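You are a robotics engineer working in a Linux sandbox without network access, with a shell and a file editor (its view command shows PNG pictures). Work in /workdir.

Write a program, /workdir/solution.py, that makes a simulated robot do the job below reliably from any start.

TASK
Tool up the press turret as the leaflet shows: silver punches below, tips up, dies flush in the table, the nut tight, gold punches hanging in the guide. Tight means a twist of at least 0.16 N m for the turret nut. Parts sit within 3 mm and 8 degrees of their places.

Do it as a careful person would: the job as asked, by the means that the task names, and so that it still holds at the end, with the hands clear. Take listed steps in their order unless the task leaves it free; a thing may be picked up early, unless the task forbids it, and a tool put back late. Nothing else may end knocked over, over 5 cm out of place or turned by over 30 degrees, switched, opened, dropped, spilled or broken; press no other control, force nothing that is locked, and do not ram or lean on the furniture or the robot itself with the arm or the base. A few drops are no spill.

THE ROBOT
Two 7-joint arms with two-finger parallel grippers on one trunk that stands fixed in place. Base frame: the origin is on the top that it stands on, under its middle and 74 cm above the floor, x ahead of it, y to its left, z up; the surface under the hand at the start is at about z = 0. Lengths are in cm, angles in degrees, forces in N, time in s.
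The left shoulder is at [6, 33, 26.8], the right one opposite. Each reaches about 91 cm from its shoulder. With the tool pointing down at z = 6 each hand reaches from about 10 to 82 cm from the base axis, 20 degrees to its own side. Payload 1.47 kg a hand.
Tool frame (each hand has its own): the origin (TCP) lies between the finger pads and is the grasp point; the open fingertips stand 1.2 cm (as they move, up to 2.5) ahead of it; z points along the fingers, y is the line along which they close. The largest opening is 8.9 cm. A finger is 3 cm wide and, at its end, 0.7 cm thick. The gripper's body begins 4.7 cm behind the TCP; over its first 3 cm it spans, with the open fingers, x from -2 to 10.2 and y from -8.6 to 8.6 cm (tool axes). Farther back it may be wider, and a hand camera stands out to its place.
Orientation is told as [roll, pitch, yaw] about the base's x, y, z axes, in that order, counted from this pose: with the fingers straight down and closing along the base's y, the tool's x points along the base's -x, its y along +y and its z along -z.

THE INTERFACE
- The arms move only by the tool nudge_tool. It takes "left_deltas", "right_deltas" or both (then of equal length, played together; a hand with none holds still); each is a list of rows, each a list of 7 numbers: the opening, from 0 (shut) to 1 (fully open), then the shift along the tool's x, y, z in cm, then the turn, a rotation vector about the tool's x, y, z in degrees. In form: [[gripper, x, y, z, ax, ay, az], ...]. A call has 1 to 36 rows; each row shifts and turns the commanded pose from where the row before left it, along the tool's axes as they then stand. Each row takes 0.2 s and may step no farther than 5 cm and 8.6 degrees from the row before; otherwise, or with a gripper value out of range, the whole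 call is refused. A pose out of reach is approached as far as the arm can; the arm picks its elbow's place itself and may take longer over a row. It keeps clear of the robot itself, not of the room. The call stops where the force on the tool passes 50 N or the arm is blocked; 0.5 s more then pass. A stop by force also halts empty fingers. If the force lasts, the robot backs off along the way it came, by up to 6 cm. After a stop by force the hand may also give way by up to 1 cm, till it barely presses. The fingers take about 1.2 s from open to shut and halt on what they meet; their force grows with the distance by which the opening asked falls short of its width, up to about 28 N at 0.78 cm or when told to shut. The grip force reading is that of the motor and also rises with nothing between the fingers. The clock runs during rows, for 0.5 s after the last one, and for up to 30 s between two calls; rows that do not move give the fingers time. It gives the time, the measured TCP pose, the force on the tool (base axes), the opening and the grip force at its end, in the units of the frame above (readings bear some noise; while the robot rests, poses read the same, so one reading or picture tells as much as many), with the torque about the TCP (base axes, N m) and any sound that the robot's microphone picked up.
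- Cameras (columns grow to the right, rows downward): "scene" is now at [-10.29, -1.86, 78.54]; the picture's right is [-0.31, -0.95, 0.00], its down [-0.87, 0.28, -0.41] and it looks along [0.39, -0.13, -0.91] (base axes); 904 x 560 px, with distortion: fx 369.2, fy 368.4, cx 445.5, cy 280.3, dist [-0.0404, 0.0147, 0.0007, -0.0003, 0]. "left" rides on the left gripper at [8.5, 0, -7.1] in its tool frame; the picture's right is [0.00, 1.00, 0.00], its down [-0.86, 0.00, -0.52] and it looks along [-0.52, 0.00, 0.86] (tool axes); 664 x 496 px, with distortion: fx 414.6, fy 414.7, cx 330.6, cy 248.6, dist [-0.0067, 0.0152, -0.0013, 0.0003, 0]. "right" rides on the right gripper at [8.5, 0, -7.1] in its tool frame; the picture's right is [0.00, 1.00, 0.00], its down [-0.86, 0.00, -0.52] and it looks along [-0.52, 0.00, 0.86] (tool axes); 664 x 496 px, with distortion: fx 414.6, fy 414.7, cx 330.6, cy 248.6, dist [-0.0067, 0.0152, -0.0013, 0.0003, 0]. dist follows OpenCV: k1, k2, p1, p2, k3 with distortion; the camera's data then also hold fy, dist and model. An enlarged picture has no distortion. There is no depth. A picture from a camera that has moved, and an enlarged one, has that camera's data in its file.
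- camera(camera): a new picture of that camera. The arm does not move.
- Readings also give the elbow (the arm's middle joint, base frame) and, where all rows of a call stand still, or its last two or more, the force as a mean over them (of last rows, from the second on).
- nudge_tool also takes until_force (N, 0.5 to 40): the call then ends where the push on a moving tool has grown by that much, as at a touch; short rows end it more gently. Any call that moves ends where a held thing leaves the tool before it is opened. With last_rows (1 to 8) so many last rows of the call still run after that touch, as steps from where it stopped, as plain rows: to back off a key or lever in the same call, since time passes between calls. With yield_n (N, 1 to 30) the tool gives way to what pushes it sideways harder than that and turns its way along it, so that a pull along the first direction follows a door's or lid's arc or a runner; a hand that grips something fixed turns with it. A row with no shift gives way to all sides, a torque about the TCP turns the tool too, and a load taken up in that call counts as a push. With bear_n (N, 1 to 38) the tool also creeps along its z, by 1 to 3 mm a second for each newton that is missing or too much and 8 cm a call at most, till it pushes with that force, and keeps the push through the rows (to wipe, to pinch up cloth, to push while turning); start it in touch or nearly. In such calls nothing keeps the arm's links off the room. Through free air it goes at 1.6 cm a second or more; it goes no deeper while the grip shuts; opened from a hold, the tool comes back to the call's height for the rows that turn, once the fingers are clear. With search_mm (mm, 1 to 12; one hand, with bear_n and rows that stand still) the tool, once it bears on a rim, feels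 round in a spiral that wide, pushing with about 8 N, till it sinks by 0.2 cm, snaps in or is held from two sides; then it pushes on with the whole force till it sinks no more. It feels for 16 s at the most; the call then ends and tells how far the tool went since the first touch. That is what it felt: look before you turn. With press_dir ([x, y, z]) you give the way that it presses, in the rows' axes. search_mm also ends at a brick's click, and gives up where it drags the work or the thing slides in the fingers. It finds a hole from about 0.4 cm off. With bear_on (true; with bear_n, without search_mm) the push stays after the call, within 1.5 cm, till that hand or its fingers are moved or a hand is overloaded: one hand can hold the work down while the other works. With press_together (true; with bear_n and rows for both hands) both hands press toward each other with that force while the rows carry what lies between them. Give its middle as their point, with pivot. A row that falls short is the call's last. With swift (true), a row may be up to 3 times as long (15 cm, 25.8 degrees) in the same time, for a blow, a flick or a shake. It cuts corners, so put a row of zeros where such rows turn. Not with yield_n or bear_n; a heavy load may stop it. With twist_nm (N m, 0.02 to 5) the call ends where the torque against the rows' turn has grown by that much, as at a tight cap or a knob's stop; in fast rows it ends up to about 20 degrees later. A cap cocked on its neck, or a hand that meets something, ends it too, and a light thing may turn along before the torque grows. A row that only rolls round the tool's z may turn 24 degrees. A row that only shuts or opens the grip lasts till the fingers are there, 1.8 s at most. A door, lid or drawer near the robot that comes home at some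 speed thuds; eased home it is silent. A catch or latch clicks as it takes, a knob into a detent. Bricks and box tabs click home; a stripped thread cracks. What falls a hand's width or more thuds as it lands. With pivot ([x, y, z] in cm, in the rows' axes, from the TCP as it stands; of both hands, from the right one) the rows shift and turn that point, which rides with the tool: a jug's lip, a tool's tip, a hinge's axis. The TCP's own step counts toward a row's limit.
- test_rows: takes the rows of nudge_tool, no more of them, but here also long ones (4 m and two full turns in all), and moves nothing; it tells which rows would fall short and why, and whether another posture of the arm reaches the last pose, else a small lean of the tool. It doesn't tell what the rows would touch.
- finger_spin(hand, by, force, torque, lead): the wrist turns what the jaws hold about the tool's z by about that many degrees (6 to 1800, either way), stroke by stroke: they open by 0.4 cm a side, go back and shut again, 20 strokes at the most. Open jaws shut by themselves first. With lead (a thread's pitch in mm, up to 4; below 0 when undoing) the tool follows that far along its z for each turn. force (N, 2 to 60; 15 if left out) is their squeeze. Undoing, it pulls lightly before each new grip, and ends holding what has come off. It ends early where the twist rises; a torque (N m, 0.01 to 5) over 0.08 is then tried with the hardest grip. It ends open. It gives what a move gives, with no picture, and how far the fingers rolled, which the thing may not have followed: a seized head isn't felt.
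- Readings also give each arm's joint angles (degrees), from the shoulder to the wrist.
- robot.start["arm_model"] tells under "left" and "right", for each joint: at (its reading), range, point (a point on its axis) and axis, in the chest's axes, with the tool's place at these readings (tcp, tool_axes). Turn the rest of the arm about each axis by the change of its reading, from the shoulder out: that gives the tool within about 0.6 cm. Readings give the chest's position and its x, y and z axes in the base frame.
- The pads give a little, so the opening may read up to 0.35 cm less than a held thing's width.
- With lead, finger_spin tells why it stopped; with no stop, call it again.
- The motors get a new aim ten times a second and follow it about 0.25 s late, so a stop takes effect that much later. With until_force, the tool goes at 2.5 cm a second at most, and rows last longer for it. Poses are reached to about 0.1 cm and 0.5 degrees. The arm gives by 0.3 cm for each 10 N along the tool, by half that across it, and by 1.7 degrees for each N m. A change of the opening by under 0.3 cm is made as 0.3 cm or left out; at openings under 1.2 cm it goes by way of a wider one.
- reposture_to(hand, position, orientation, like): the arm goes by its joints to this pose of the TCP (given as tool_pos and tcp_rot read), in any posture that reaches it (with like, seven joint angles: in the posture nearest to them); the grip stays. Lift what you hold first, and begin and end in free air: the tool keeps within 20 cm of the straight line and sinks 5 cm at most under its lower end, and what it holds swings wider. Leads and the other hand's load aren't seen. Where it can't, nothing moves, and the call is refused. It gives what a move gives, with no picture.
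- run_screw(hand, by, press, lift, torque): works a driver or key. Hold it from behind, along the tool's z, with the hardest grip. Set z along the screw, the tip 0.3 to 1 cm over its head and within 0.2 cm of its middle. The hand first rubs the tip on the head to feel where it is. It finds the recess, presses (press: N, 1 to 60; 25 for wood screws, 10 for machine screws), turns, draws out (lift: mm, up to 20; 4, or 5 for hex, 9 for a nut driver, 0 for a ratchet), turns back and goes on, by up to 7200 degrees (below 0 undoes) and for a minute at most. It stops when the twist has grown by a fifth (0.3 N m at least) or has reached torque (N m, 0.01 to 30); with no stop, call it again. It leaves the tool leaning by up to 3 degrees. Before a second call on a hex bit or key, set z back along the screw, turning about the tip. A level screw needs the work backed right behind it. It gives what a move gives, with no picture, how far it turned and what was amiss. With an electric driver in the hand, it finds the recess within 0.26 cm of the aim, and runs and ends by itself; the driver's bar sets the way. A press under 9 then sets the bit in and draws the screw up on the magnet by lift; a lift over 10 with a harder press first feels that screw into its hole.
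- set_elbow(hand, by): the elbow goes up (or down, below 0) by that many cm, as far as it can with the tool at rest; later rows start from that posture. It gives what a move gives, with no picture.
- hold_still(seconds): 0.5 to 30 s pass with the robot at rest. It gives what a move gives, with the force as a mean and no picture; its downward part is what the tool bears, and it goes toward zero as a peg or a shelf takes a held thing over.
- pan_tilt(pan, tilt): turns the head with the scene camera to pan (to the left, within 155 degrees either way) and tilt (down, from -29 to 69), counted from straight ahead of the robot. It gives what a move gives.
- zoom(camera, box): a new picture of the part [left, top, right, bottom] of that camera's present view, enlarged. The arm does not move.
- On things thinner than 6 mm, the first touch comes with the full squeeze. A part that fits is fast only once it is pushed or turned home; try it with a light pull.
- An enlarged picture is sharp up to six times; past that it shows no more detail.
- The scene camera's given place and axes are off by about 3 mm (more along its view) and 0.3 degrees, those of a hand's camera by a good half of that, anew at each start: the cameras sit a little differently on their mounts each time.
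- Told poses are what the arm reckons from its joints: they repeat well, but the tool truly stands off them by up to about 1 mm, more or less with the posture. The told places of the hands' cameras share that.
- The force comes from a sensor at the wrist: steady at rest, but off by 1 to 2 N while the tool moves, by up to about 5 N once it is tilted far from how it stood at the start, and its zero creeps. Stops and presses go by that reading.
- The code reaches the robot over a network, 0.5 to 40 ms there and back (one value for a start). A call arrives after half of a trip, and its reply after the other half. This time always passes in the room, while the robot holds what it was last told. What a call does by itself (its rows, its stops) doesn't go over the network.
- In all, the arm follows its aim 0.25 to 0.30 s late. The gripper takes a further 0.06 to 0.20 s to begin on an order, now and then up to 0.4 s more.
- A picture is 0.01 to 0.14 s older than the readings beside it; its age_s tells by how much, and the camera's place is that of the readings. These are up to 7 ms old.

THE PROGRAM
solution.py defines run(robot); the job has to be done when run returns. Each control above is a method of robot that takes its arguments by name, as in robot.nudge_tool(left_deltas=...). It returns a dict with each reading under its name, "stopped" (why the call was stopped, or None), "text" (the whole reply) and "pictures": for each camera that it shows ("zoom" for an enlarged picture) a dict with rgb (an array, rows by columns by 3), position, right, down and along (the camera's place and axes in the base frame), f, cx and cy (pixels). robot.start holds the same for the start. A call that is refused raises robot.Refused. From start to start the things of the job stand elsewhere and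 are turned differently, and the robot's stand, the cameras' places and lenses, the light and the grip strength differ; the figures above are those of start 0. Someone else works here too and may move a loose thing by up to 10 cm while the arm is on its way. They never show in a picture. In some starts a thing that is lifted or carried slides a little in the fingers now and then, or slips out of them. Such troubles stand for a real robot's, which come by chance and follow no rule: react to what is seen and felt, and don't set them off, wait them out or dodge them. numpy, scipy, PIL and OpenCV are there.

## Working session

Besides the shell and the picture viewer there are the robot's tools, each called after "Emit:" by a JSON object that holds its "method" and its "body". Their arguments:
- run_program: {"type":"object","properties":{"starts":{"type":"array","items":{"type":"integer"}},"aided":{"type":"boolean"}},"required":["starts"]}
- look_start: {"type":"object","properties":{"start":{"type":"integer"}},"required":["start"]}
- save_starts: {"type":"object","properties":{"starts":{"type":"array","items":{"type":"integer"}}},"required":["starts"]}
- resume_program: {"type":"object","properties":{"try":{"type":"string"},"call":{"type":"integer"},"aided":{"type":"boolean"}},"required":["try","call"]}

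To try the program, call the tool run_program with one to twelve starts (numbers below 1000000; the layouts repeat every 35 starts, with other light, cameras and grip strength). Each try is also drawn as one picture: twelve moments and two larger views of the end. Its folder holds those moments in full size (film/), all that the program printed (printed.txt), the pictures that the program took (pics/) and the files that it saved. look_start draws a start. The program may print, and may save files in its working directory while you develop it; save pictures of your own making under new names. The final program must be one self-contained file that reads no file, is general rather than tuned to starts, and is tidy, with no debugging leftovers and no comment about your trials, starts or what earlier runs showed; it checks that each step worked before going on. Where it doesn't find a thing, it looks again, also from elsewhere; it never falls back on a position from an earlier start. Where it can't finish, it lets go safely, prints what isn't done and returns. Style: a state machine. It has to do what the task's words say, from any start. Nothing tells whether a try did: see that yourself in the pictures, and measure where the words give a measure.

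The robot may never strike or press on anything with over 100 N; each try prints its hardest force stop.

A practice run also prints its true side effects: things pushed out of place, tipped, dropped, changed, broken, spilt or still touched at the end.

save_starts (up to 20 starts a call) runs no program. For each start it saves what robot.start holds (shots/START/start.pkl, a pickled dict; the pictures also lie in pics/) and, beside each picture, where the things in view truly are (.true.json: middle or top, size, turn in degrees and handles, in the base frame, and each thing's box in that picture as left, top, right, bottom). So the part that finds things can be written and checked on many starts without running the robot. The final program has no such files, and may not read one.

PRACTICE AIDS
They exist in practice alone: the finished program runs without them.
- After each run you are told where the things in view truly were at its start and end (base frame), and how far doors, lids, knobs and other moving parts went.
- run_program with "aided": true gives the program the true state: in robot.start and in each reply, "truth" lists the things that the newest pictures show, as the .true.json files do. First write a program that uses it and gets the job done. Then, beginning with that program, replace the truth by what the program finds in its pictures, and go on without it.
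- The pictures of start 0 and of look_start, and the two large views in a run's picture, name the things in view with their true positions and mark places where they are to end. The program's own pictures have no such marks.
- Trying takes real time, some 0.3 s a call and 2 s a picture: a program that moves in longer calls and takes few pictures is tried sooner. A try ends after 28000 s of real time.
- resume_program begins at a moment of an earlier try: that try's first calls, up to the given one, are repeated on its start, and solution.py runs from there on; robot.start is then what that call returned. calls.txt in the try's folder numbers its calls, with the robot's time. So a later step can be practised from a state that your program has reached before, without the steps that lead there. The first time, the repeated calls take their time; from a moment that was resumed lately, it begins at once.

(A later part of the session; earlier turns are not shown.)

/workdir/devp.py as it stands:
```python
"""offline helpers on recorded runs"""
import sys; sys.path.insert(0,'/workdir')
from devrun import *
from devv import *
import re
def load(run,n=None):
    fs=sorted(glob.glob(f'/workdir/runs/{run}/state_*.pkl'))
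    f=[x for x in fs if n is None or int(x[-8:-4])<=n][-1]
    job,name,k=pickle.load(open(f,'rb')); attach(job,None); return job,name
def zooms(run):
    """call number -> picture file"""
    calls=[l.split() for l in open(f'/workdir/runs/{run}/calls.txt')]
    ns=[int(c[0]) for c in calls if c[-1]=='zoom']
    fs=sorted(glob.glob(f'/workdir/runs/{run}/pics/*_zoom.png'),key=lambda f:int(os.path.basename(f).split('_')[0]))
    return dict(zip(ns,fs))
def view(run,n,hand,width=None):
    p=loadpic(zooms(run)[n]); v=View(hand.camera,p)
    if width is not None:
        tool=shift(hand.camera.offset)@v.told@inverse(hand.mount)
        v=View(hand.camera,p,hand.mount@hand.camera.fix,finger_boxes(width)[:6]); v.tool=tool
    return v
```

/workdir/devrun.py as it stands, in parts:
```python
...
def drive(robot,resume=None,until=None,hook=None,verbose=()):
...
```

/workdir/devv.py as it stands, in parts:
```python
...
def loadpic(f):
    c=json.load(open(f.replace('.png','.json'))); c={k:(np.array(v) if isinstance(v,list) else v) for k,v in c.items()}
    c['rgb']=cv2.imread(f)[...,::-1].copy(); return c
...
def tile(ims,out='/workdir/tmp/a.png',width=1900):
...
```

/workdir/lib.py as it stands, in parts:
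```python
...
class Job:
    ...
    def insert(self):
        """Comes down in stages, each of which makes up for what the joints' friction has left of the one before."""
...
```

View /workdir/runs/027_start9/film.png

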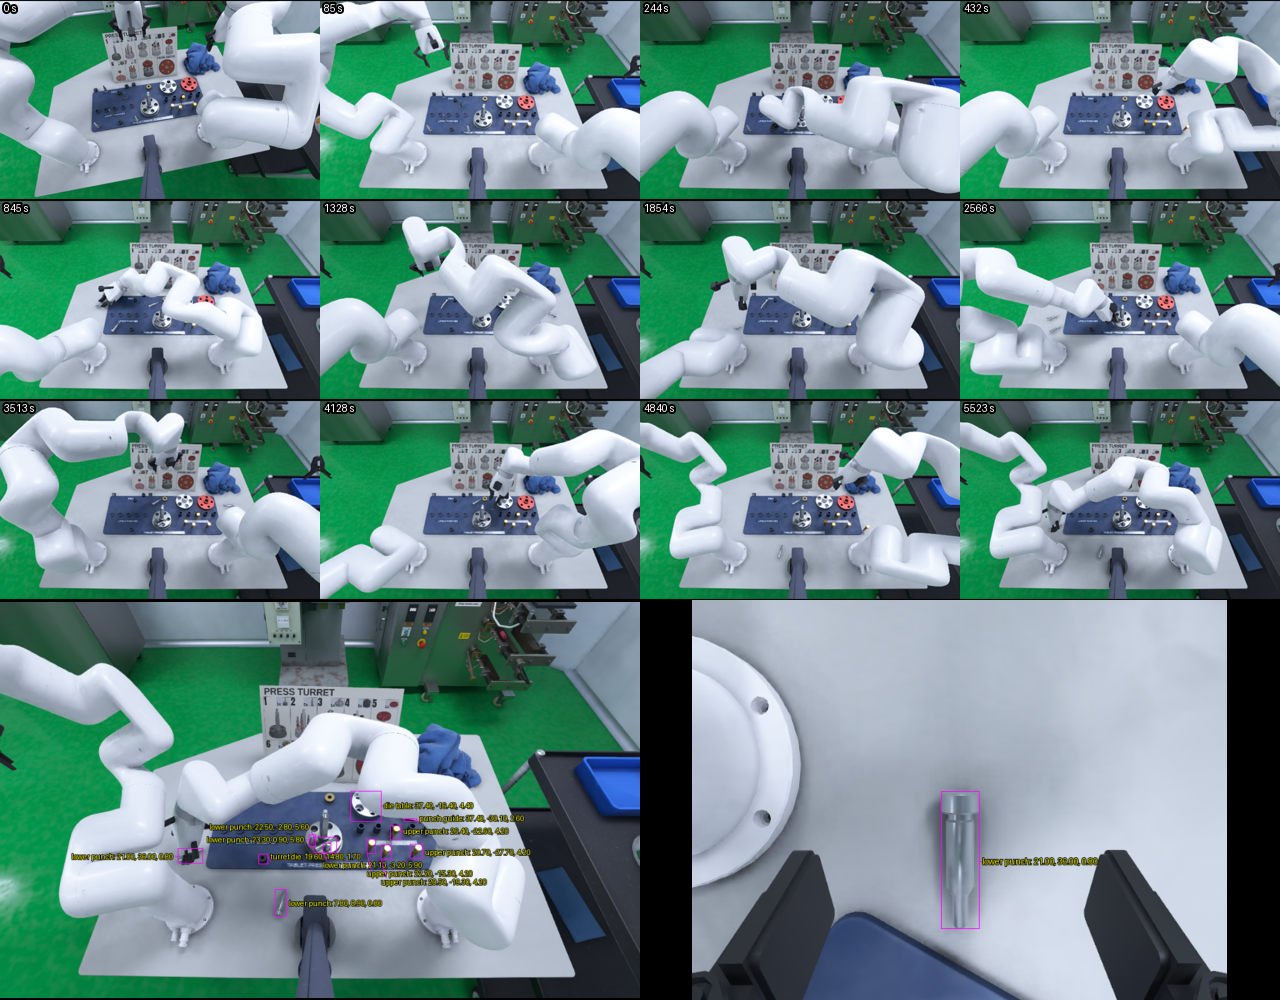

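```bash
cd /workdir; sed -n 60,166p src/p6_hand.py; head -190 runs/027_start9/calls.txt | awk '{printf "%s ", $0; if (NR%6==0) print ""}' | cut -c1-220 | tail -22
```

```text
    def note(self, reply):
        def read(name):
            return np.array(reply[f"{self.side}_{name}"], float)
        self.pose = shift(read("tool_pos") + self.camera.offset + self.misreading)
        self.pose[:3, :3] = Rotation.from_euler("xyz", read("tcp_rot"), degrees=True).as_matrix() @ DOWN[:3, :3]
        self.joints, self.force, self.torque = read("joint angles"), read("contact_force"), read("ft_torque")
        self.width, self.stopped = float(read("width")), reply["stopped"]
        return reply

    def rows(self, poses, pace, swing=8.4, start=None):
        """Rows through the poses, of at most `pace` cm and `swing` degrees each."""
        rows, here = [], self.pose if start is None else start
        for pose in poses:
            step, spin = pose[:3, 3] - here[:3, 3], turn_of(inverse(here) @ pose)
            count = max(1, math.ceil(np.linalg.norm(step) / pace), math.ceil(np.linalg.norm(spin) / swing))
            for _ in range(count):
                rows.append([self.opening / FULL_OPENING, *(here[:3, :3].T @ step / count), *(spin / count)])
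                here = shift(step / count) @ here @ turn(spin / count)
        return [[float(number) for number in row] for row in rows]

    def still(self, count):
        return [[self.opening / FULL_OPENING] + [0.0] * 6] * count

    def play(self, rows, **options):
        for first in range(0, len(rows), 36):
            reply = self.note(self.robot.nudge_tool(**{f"{self.side}_deltas": rows[first:first + 36]}, **options))
            if self.stopped or "out of reach" in reply["text"]:
                break
        return reply

    def reaches(self, poses):
        """Whether the robot itself finds that the arm can go through the poses."""
        rows = self.rows(poses[::-1][::math.ceil(len(poses) / 36)][::-1], math.inf, math.inf)
        return "fall short" not in self.robot.test_rows(**{f"{self.side}_deltas": rows})["text"]

    def move(self, *poses, pace=4.5, rest=1):
        """Goes through the poses in free air."""
        self.play(self.rows(poses, pace) + self.still(rest))
        self.confirm(poses[-1])

    def confirm(self, pose):
        error = inverse(pose) @ self.pose
        if self.stopped or np.linalg.norm(error[:3, 3]) > 1.0 or np.linalg.norm(turn_of(error)) > 3:
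            raise Setback(f"the {self.side} hand did not get through: {self.stopped or 'it fell short'}")

    def reposture(self, pose):
        """Goes to the pose by the joints, into the elbow-up posture."""
        angles = Rotation.from_matrix(pose[:3, :3] @ DOWN[:3, :3].T).as_euler("xyz", degrees=True)
        self.note(self.robot.reposture_to(hand=self.side, position=pose[:3, 3].tolist(), orientation=angles.tolist(),
                                          like=self.arm.posture(pose).tolist()))
        self.confirm(pose)

    def settle(self, pose, tolerance):
        """Makes up for the joints' friction, till the tool is this near to the pose."""
        for _ in range(3):
            if np.linalg.norm(pose[:3, 3] - self.pose[:3, 3]) > tolerance:
                self.move(pose)

    def rise(self):
        """Goes straight up, to where the fingers are over everything on the mat."""
        self.play(self.rows([raised(self.pose, max(0.1, 25 - self.pose[2, 3]))], 2.5))

    def feel(self, pose, force, pace=0.3):
        """Goes towards the pose until the push has grown by the force; tells whether it touched something."""
        self.play(self.rows([pose], pace), until_force=force)
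        return bool(self.stopped)

    def grip(self, opening):
        self.opening = float(np.clip(opening, 0, FULL_OPENING))
        self.play(self.still(1))

    def holds(self, width, least=None):
        """Whether the fingers have halted on a thing of this width, or of a lesser one down to `least`."""
        return max(self.opening + 0.35, (least or width) - 0.4) < self.width < width + 0.2

    def look(self, points, most=6.0):
        """An enlarged picture of the points."""
        return self.picture(box_around(self.camera, self.pose @ self.mount, points, most))

    def picture(self, box):
        """The tool's place is taken anew from the camera's, so that what is seen and what is done agree."""
        view = enlarged(self.robot, self.camera, box, self.mount @ self.camera.fix, finger_boxes(self.width)[:6])
        correction = (view.told @ inverse(self.mount) - self.pose)[:3, 3] + self.camera.offset
        self.misreading, self.pose = self.misreading + correction, shift(correction) @ self.pose
        return view

    def sweep_to(self, goal, joints):
        """Poses from here to the goal, on a straight line but for a bend round the shoulder; the wrist does not wind up."""
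        ends = []
        for pose, angles in ((self.pose, self.joints), (goal, joints)):
            yaw, leaning = attitude(pose)
            wrist = pose[:3, 3] - WRIST * pose[:3, 2] - self.arm.shoulder
            winding = 180 + self.sign * angles[6]
            ends.append(np.r_[wrist, leaning, winding + wrap(yaw - heading(wrist) - winding)])
        change = ends[1] - ends[0]
        turning = abs(change[6] + wrap(heading(ends[1]) - heading(ends[0]))) + np.linalg.norm(change[3:6])
        nearest = min(25.0, *(math.hypot(*end[:2]) for end in ends))
        poses = []
        for t in np.linspace(0, 1, 2 + int(max(np.linalg.norm(change[:3]) / 3.8, turning / 7.5))):
            between = ends[0] + t * change
            between[:2] *= max(1, nearest / math.hypot(*between[:2]))
            axes = turn(between[3:6]) @ tool_pose(np.zeros(3), heading(between) + between[6])
            poses.append(placed(axes, self.arm.shoulder + between[:3] + WRIST * axes[:3, 2]))
        return poses


61 78.3 s zoom 62 78.4 s zoom 63 78.5 s zoom 64 78.7 s test_rows 65 82.3 s nudge_tool 66 82.3 s zoom 
67 82.4 s zoom 68 82.5 s zoom 69 82.6 s zoom 70 82.8 s test_rows 71 85.1 s nudge_tool 72 85.2 s zoom 
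73 85.3 s zoom 74 85.4 s zoom 75 85.5 s zoom 76 85.7 s test_rows 77 88.2 s nudge_tool 78 88.3 s zoom 
79 88.4 s zoom 80 88.5 s zoom 81 88.6 s zoom 82 115.3 s test_rows 83 119.3 s nudge_tool 84 119.3 s zoom 
85 119.4 s test_rows 86 125.4 s nudge_tool 87 125.4 s zoom 88 125.6 s test_rows 89 128.5 s nudge_tool 90 128.6 s zoom 
91 139.3 s test_rows 92 144.7 s nudge_tool 93 144.7 s zoom 94 144.9 s test_rows 95 150.9 s nudge_tool 96 150.9 s zoom 
97 151.1 s test_rows 98 155.4 s nudge_tool 99 155.5 s zoom 100 156.8 s test_rows 101 164.3 s nudge_tool 102 164.4 s zoom 
103 164.5 s test_rows 104 167.5 s nudge_tool 105 167.5 s zoom 106 167.6 s test_rows 107 172.6 s nudge_tool 108 172.7 s zoom 
109 175.0 s test_rows 110 178.7 s nudge_tool 111 178.8 s zoom 112 179.7 s nudge_tool 113 182.5 s nudge_tool 114 183.8 s nudge_tool 
115 185.0 s nudge_tool 116 185.5 s test_rows 117 193.2 s nudge_tool 118 194.0 s nudge_tool 119 194.1 s zoom 120 195.8 s nudge_tool 
121 196.7 s nudge_tool 122 197.7 s nudge_tool 123 202.3 s nudge_tool 124 203.3 s nudge_tool 125 205.3 s nudge_tool 126 205.3 s zoom 
127 206.1 s test_rows 128 213.9 s nudge_tool 129 217.1 s nudge_tool 130 220.8 s reposture_to 131 220.8 s test_rows 132 226.4 s nudge_tool 
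133 226.5 s zoom 134 227.4 s nudge_tool 135 230.2 s nudge_tool 136 231.6 s nudge_tool 137 232.8 s nudge_tool 138 233.0 s test_rows 
139 240.8 s nudge_tool 140 242.2 s nudge_tool 141 242.2 s zoom 142 244.1 s nudge_tool 143 245.1 s nudge_tool 144 246.1 s nudge_tool 
145 248.0 s nudge_tool 146 249.3 s nudge_tool 147 249.4 s zoom 148 251.1 s nudge_tool 149 252.1 s nudge_tool 150 253.1 s nudge_tool 
151 255.1 s nudge_tool 152 256.4 s nudge_tool 153 256.5 s zoom 154 258.3 s nudge_tool 155 259.3 s nudge_tool 156 260.3 s nudge_tool 
157 262.2 s nudge_tool 158 268.0 s nudge_tool 159 268.9 s nudge_tool 160 270.9 s nudge_tool 161 270.9 s zoom 162 272.7 s nudge_tool 
163 272.8 s test_rows 164 276.9 s nudge_tool 165 277.0 s zoom 166 277.1 s test_rows 167 284.5 s nudge_tool 168 284.6 s zoom 
169 284.7 s test_rows 170 286.9 s nudge_tool 171 286.9 s zoom 172 288.1 s nudge_tool 173 288.2 s test_rows 174 292.0 s nudge_tool 
175 292.1 s zoom 176 292.1 s zoom 177 292.2 s zoom 178 292.3 s zoom 179 292.5 s test_rows 180 296.1 s nudge_tool 
181 296.1 s zoom 182 296.2 s zoom 183 296.3 s zoom 184 296.4 s zoom 185 296.5 s test_rows 186 298.9 s nudge_tool 
187 299.0 s zoom 188 299.1 s zoom 189 299.1 s zoom 190 299.2 s zoom 
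```

```bash
cd /workdir && cat > pics.py <<'EOF'
import sys
from devp import *
run=sys.argv[1]; z=zooms(run); ims=[]
sc=float(sys.argv[2])
for k in map(int,sys.argv[3:]):
    im=cv2.resize(loadpic(z[k])['rgb'],None,fx=sc,fy=sc,interpolation=cv2.INTER_AREA); cv2.putText(im,str(k),(4,20),0,0.7,(255,0,0),2); ims.append(im)
tile(ims,width=1400)
EOF
python pics.py 027_start9 0.68 119 126 133 141 147 153 161 165 168
```

```text
(no output)
```

View /workdir/tmp/a.png

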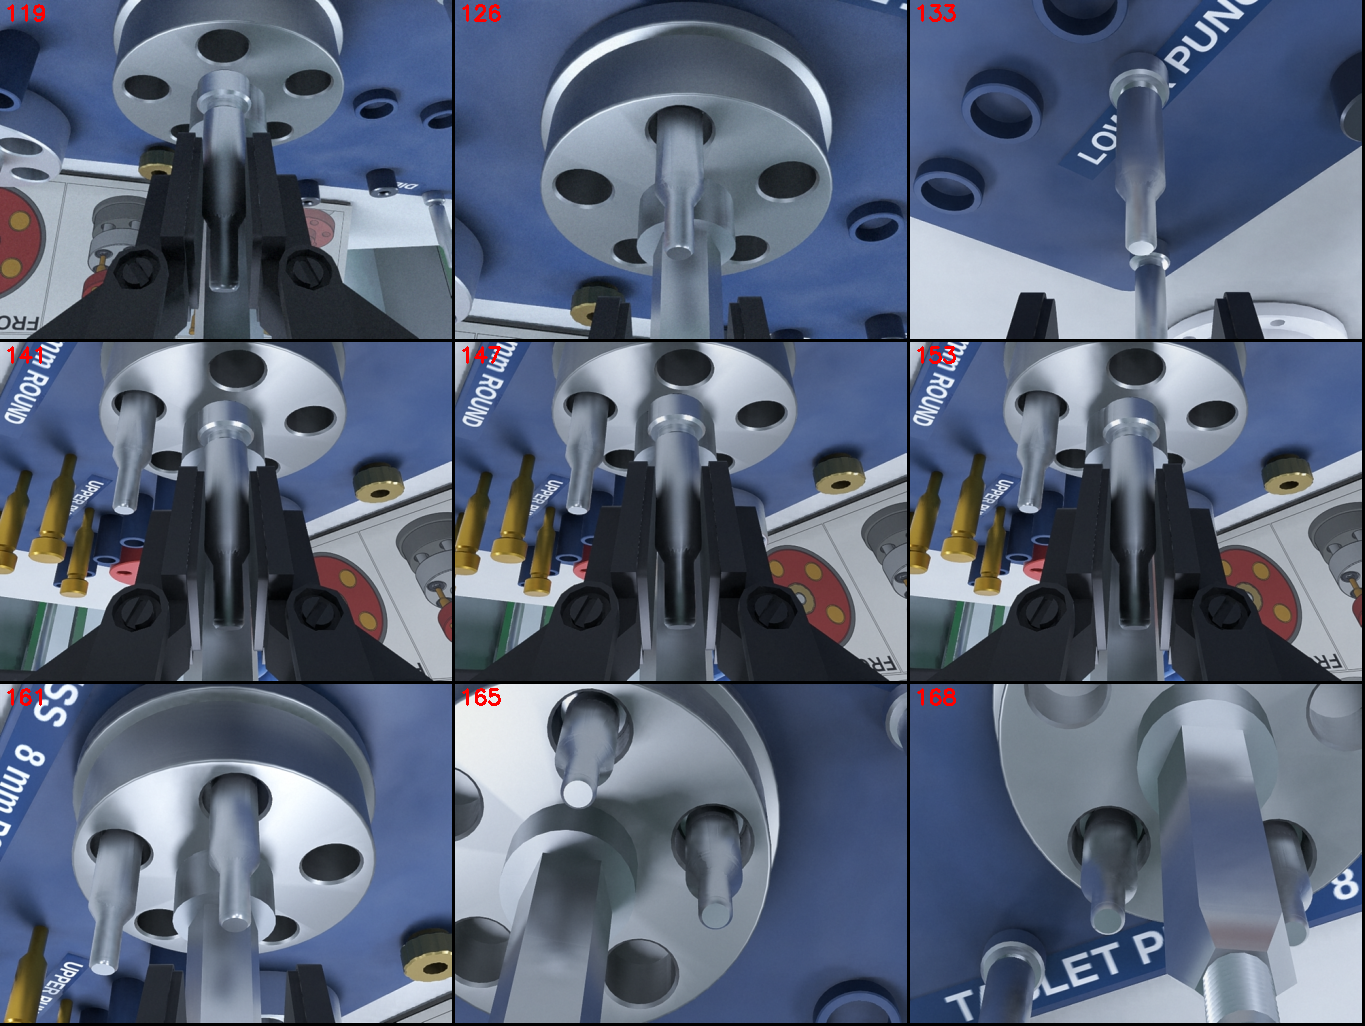

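```bash
cd /workdir && cat devh.py | head -60; cat > solution.py <<'EOF'
import sys; sys.path.insert(0,'/workdir')
from devrun import *
def run(robot): drive(robot,until=lambda job,state: job.robot.n>170)
EOF
```

```text
"""dev hooks: logging of fits / calls, pickling"""
import sys; sys.path.insert(0,'/workdir')
import lib, pickle, time, numpy as np
np.set_printoptions(precision=2,suppress=True,linewidth=200)
class Counted:
    def __init__(s,robot,n=0): s.r=robot; s.n=n; s.clock=0; s.Refused=robot.Refused; s.start=robot.start; s.verbose=False
    def __getattr__(s,k):
        if k.startswith('__') or k=='r': raise AttributeError(k)
        f=getattr(s.r,k)
        def g(**a):
            r=f(**a); s.n+=1; s.clock=r.get('clock',s.clock)
            if k=='test_rows' and 'fall short' in r['text']: print(f'   [{s.n}] test:',r['text'][:300])
            if k!='test_rows':
                odd=[l for l in r['text'].split('\n') if any(w in l for w in ('reach','stopped','sound','heard','thud','click','rolled','search','went'))]
                if odd: print(f'   [{s.n}] {k}:',odd)
            if s.verbose: print(r['text'])
            if r.get('truth') and r.get('pictures'): s.news(r['truth'])
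            return r
        return g
    def news(s,truth):
        known=s.__dict__.setdefault('known',[])
        for t in (truth['things'] if isinstance(truth,dict) else truth):
            c=t.get('centre')
            if c is None or not any(w in t['name'] for w in ('punch','die','nut','hub')): continue
            if not any(n==t['name'] and np.linalg.norm(np.subtract(c,p))<0.15 for n,p in known):
                known.append((t['name'],c)); print(f"      TRUTH [{s.n}] {t['name']} {c} tilt {t.get('tilt')} yaw {t.get('yaw')}")
    def __getstate__(s): return dict(n=s.n,clock=s.clock)
    def __setstate__(s,d): s.__dict__.update(d)
def pack(v):
    import cv2
    return dict(cam=v.camera.name,png=cv2.imencode('.png',v.rgb)[1],told=v.told,f=v.f,centre=v.centre,depth=v.depth)
def unpack(d,cams):
    import cv2
    t=d['told']; v=lib.View(cams[d['cam']],dict(rgb=cv2.imdecode(d['png'],1),position=t[:3,3],right=t[:3,0],down=t[:3,1],along=t[:3,2],f=d['f'],cx=d['centre'][0],cy=d['centre'][1]))
    v.depth=d['depth']; return v
def log_fits():
    f0=lib.fit
    def f(shape,pose,views,*a,**k):
        r=f0(shape,pose,views,*a,**k)
        print(f'      fit {shape.name}: {r.pose[:3,3]} lean {lib.lean(r.pose):.1f} yaw {lib.heading(r.pose[:3,0]):.1f} score {r.score:.2f} moved {r.pose[:3,3]-pose[:3,3]}')
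        return r
    lib.fit=f
def quiet():
    sys.stdout=open('log.txt','w',buffering=1)

def _by_name(s):
    for k,v in vars(lib).items():
        if v is s: return (_get,(k,))
def _get(k): return getattr(lib,k)
lib.Shape.__reduce__=_by_name
```

Emit:
{"method": "run_program", "body": {"starts": [9], "aided": true}}

```text
start 9: the program ran to its end; ended at 309 s after 175 calls; force stops 0; side effects: none; picture: runs/028_start9/film.png
truly, at the start (base frame, cm): die table middle [37.4, -16.5, 4.4], turned -90.0 degrees; punch guide middle [37.4, -30.2, 2.6], turned -90.0 degrees; lower punch middle [19.2, 5.3, 4.2], turned -18.0 degrees; turret die middle [42.9, 9.1, 1.7], turned 9.0 degrees; upper punch middle [20.7, -27.8, 4.2], turned -147.0 degrees; lower punch middle [35.1, 10.3, 4.2], turned -8.0 degrees; turret die middle [19.6, 14.7, 1.7], turned -141.0 degrees; upper punch middle [26.4, -22.7, 4.2], turned -155.0 degrees; lower punch middle [25.7, 19.0, 4.2], turned 141.0 degrees; turret die middle [39.0, 14.4, 1.7], turned -156.0 degrees; upper punch middle [22.2, -15.4, 4.2], turned -138.0 degrees; lower punch middle [41.9, 22.0, 4.2], turned -73.0 degrees; turret die middle [43.8, 4.6, 1.4], turned 169.0 degrees; upper punch middle [20.5, -19.4, 4.2], turned 160.0 degrees; lower punch middle [19.4, 26.7, 4.2], turned 55.0 degrees; turret die middle [44.0, 28.8, 1.3], turned -105.0 degrees
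truly, at the end (base frame, cm): die table middle [37.4, -16.5, 4.4], turned -90.0 degrees; punch guide middle [37.4, -30.2, 2.6], turned -90.0 degrees; lower punch middle [19.2, 5.3, 4.2], turned -18.0 degrees; turret die middle [42.9, 9.1, 1.7], turned 9.0 degrees; upper punch middle [20.7, -27.8, 4.2], turned -147.0 degrees; lower punch middle [22.0, -4.1, 5.8], turned -159.0 degrees; turret die middle [19.6, 14.7, 1.7], turned -141.0 degrees; upper punch middle [26.4, -22.7, 4.2], turned -155.0 degrees; lower punch middle [35.8, 3.0, 4.2], turned 135.0 degrees; turret die middle [39.0, 14.4, 1.7], turned -156.0 degrees; upper punch middle [22.2, -15.4, 4.2], turned -138.0 degrees; lower punch middle [23.3, 0.0, 5.8], turned 132.0 degrees; turret die middle [43.8, 4.7, 1.4], turned 167.0 degrees; upper punch middle [20.5, -19.4, 4.2], turned 160.0 degrees; lower punch middle [19.4, 26.7, 4.2], turned 55.0 degrees; turret die middle [43.7, 28.7, 1.4], turned -99.0 degrees
left: {'lower punch': 3, 'die table': 1, 'die': 5, 'punch guide': 1, 'nut': 1, 'upper punch': 5} setbacks 1.25 real 402
```

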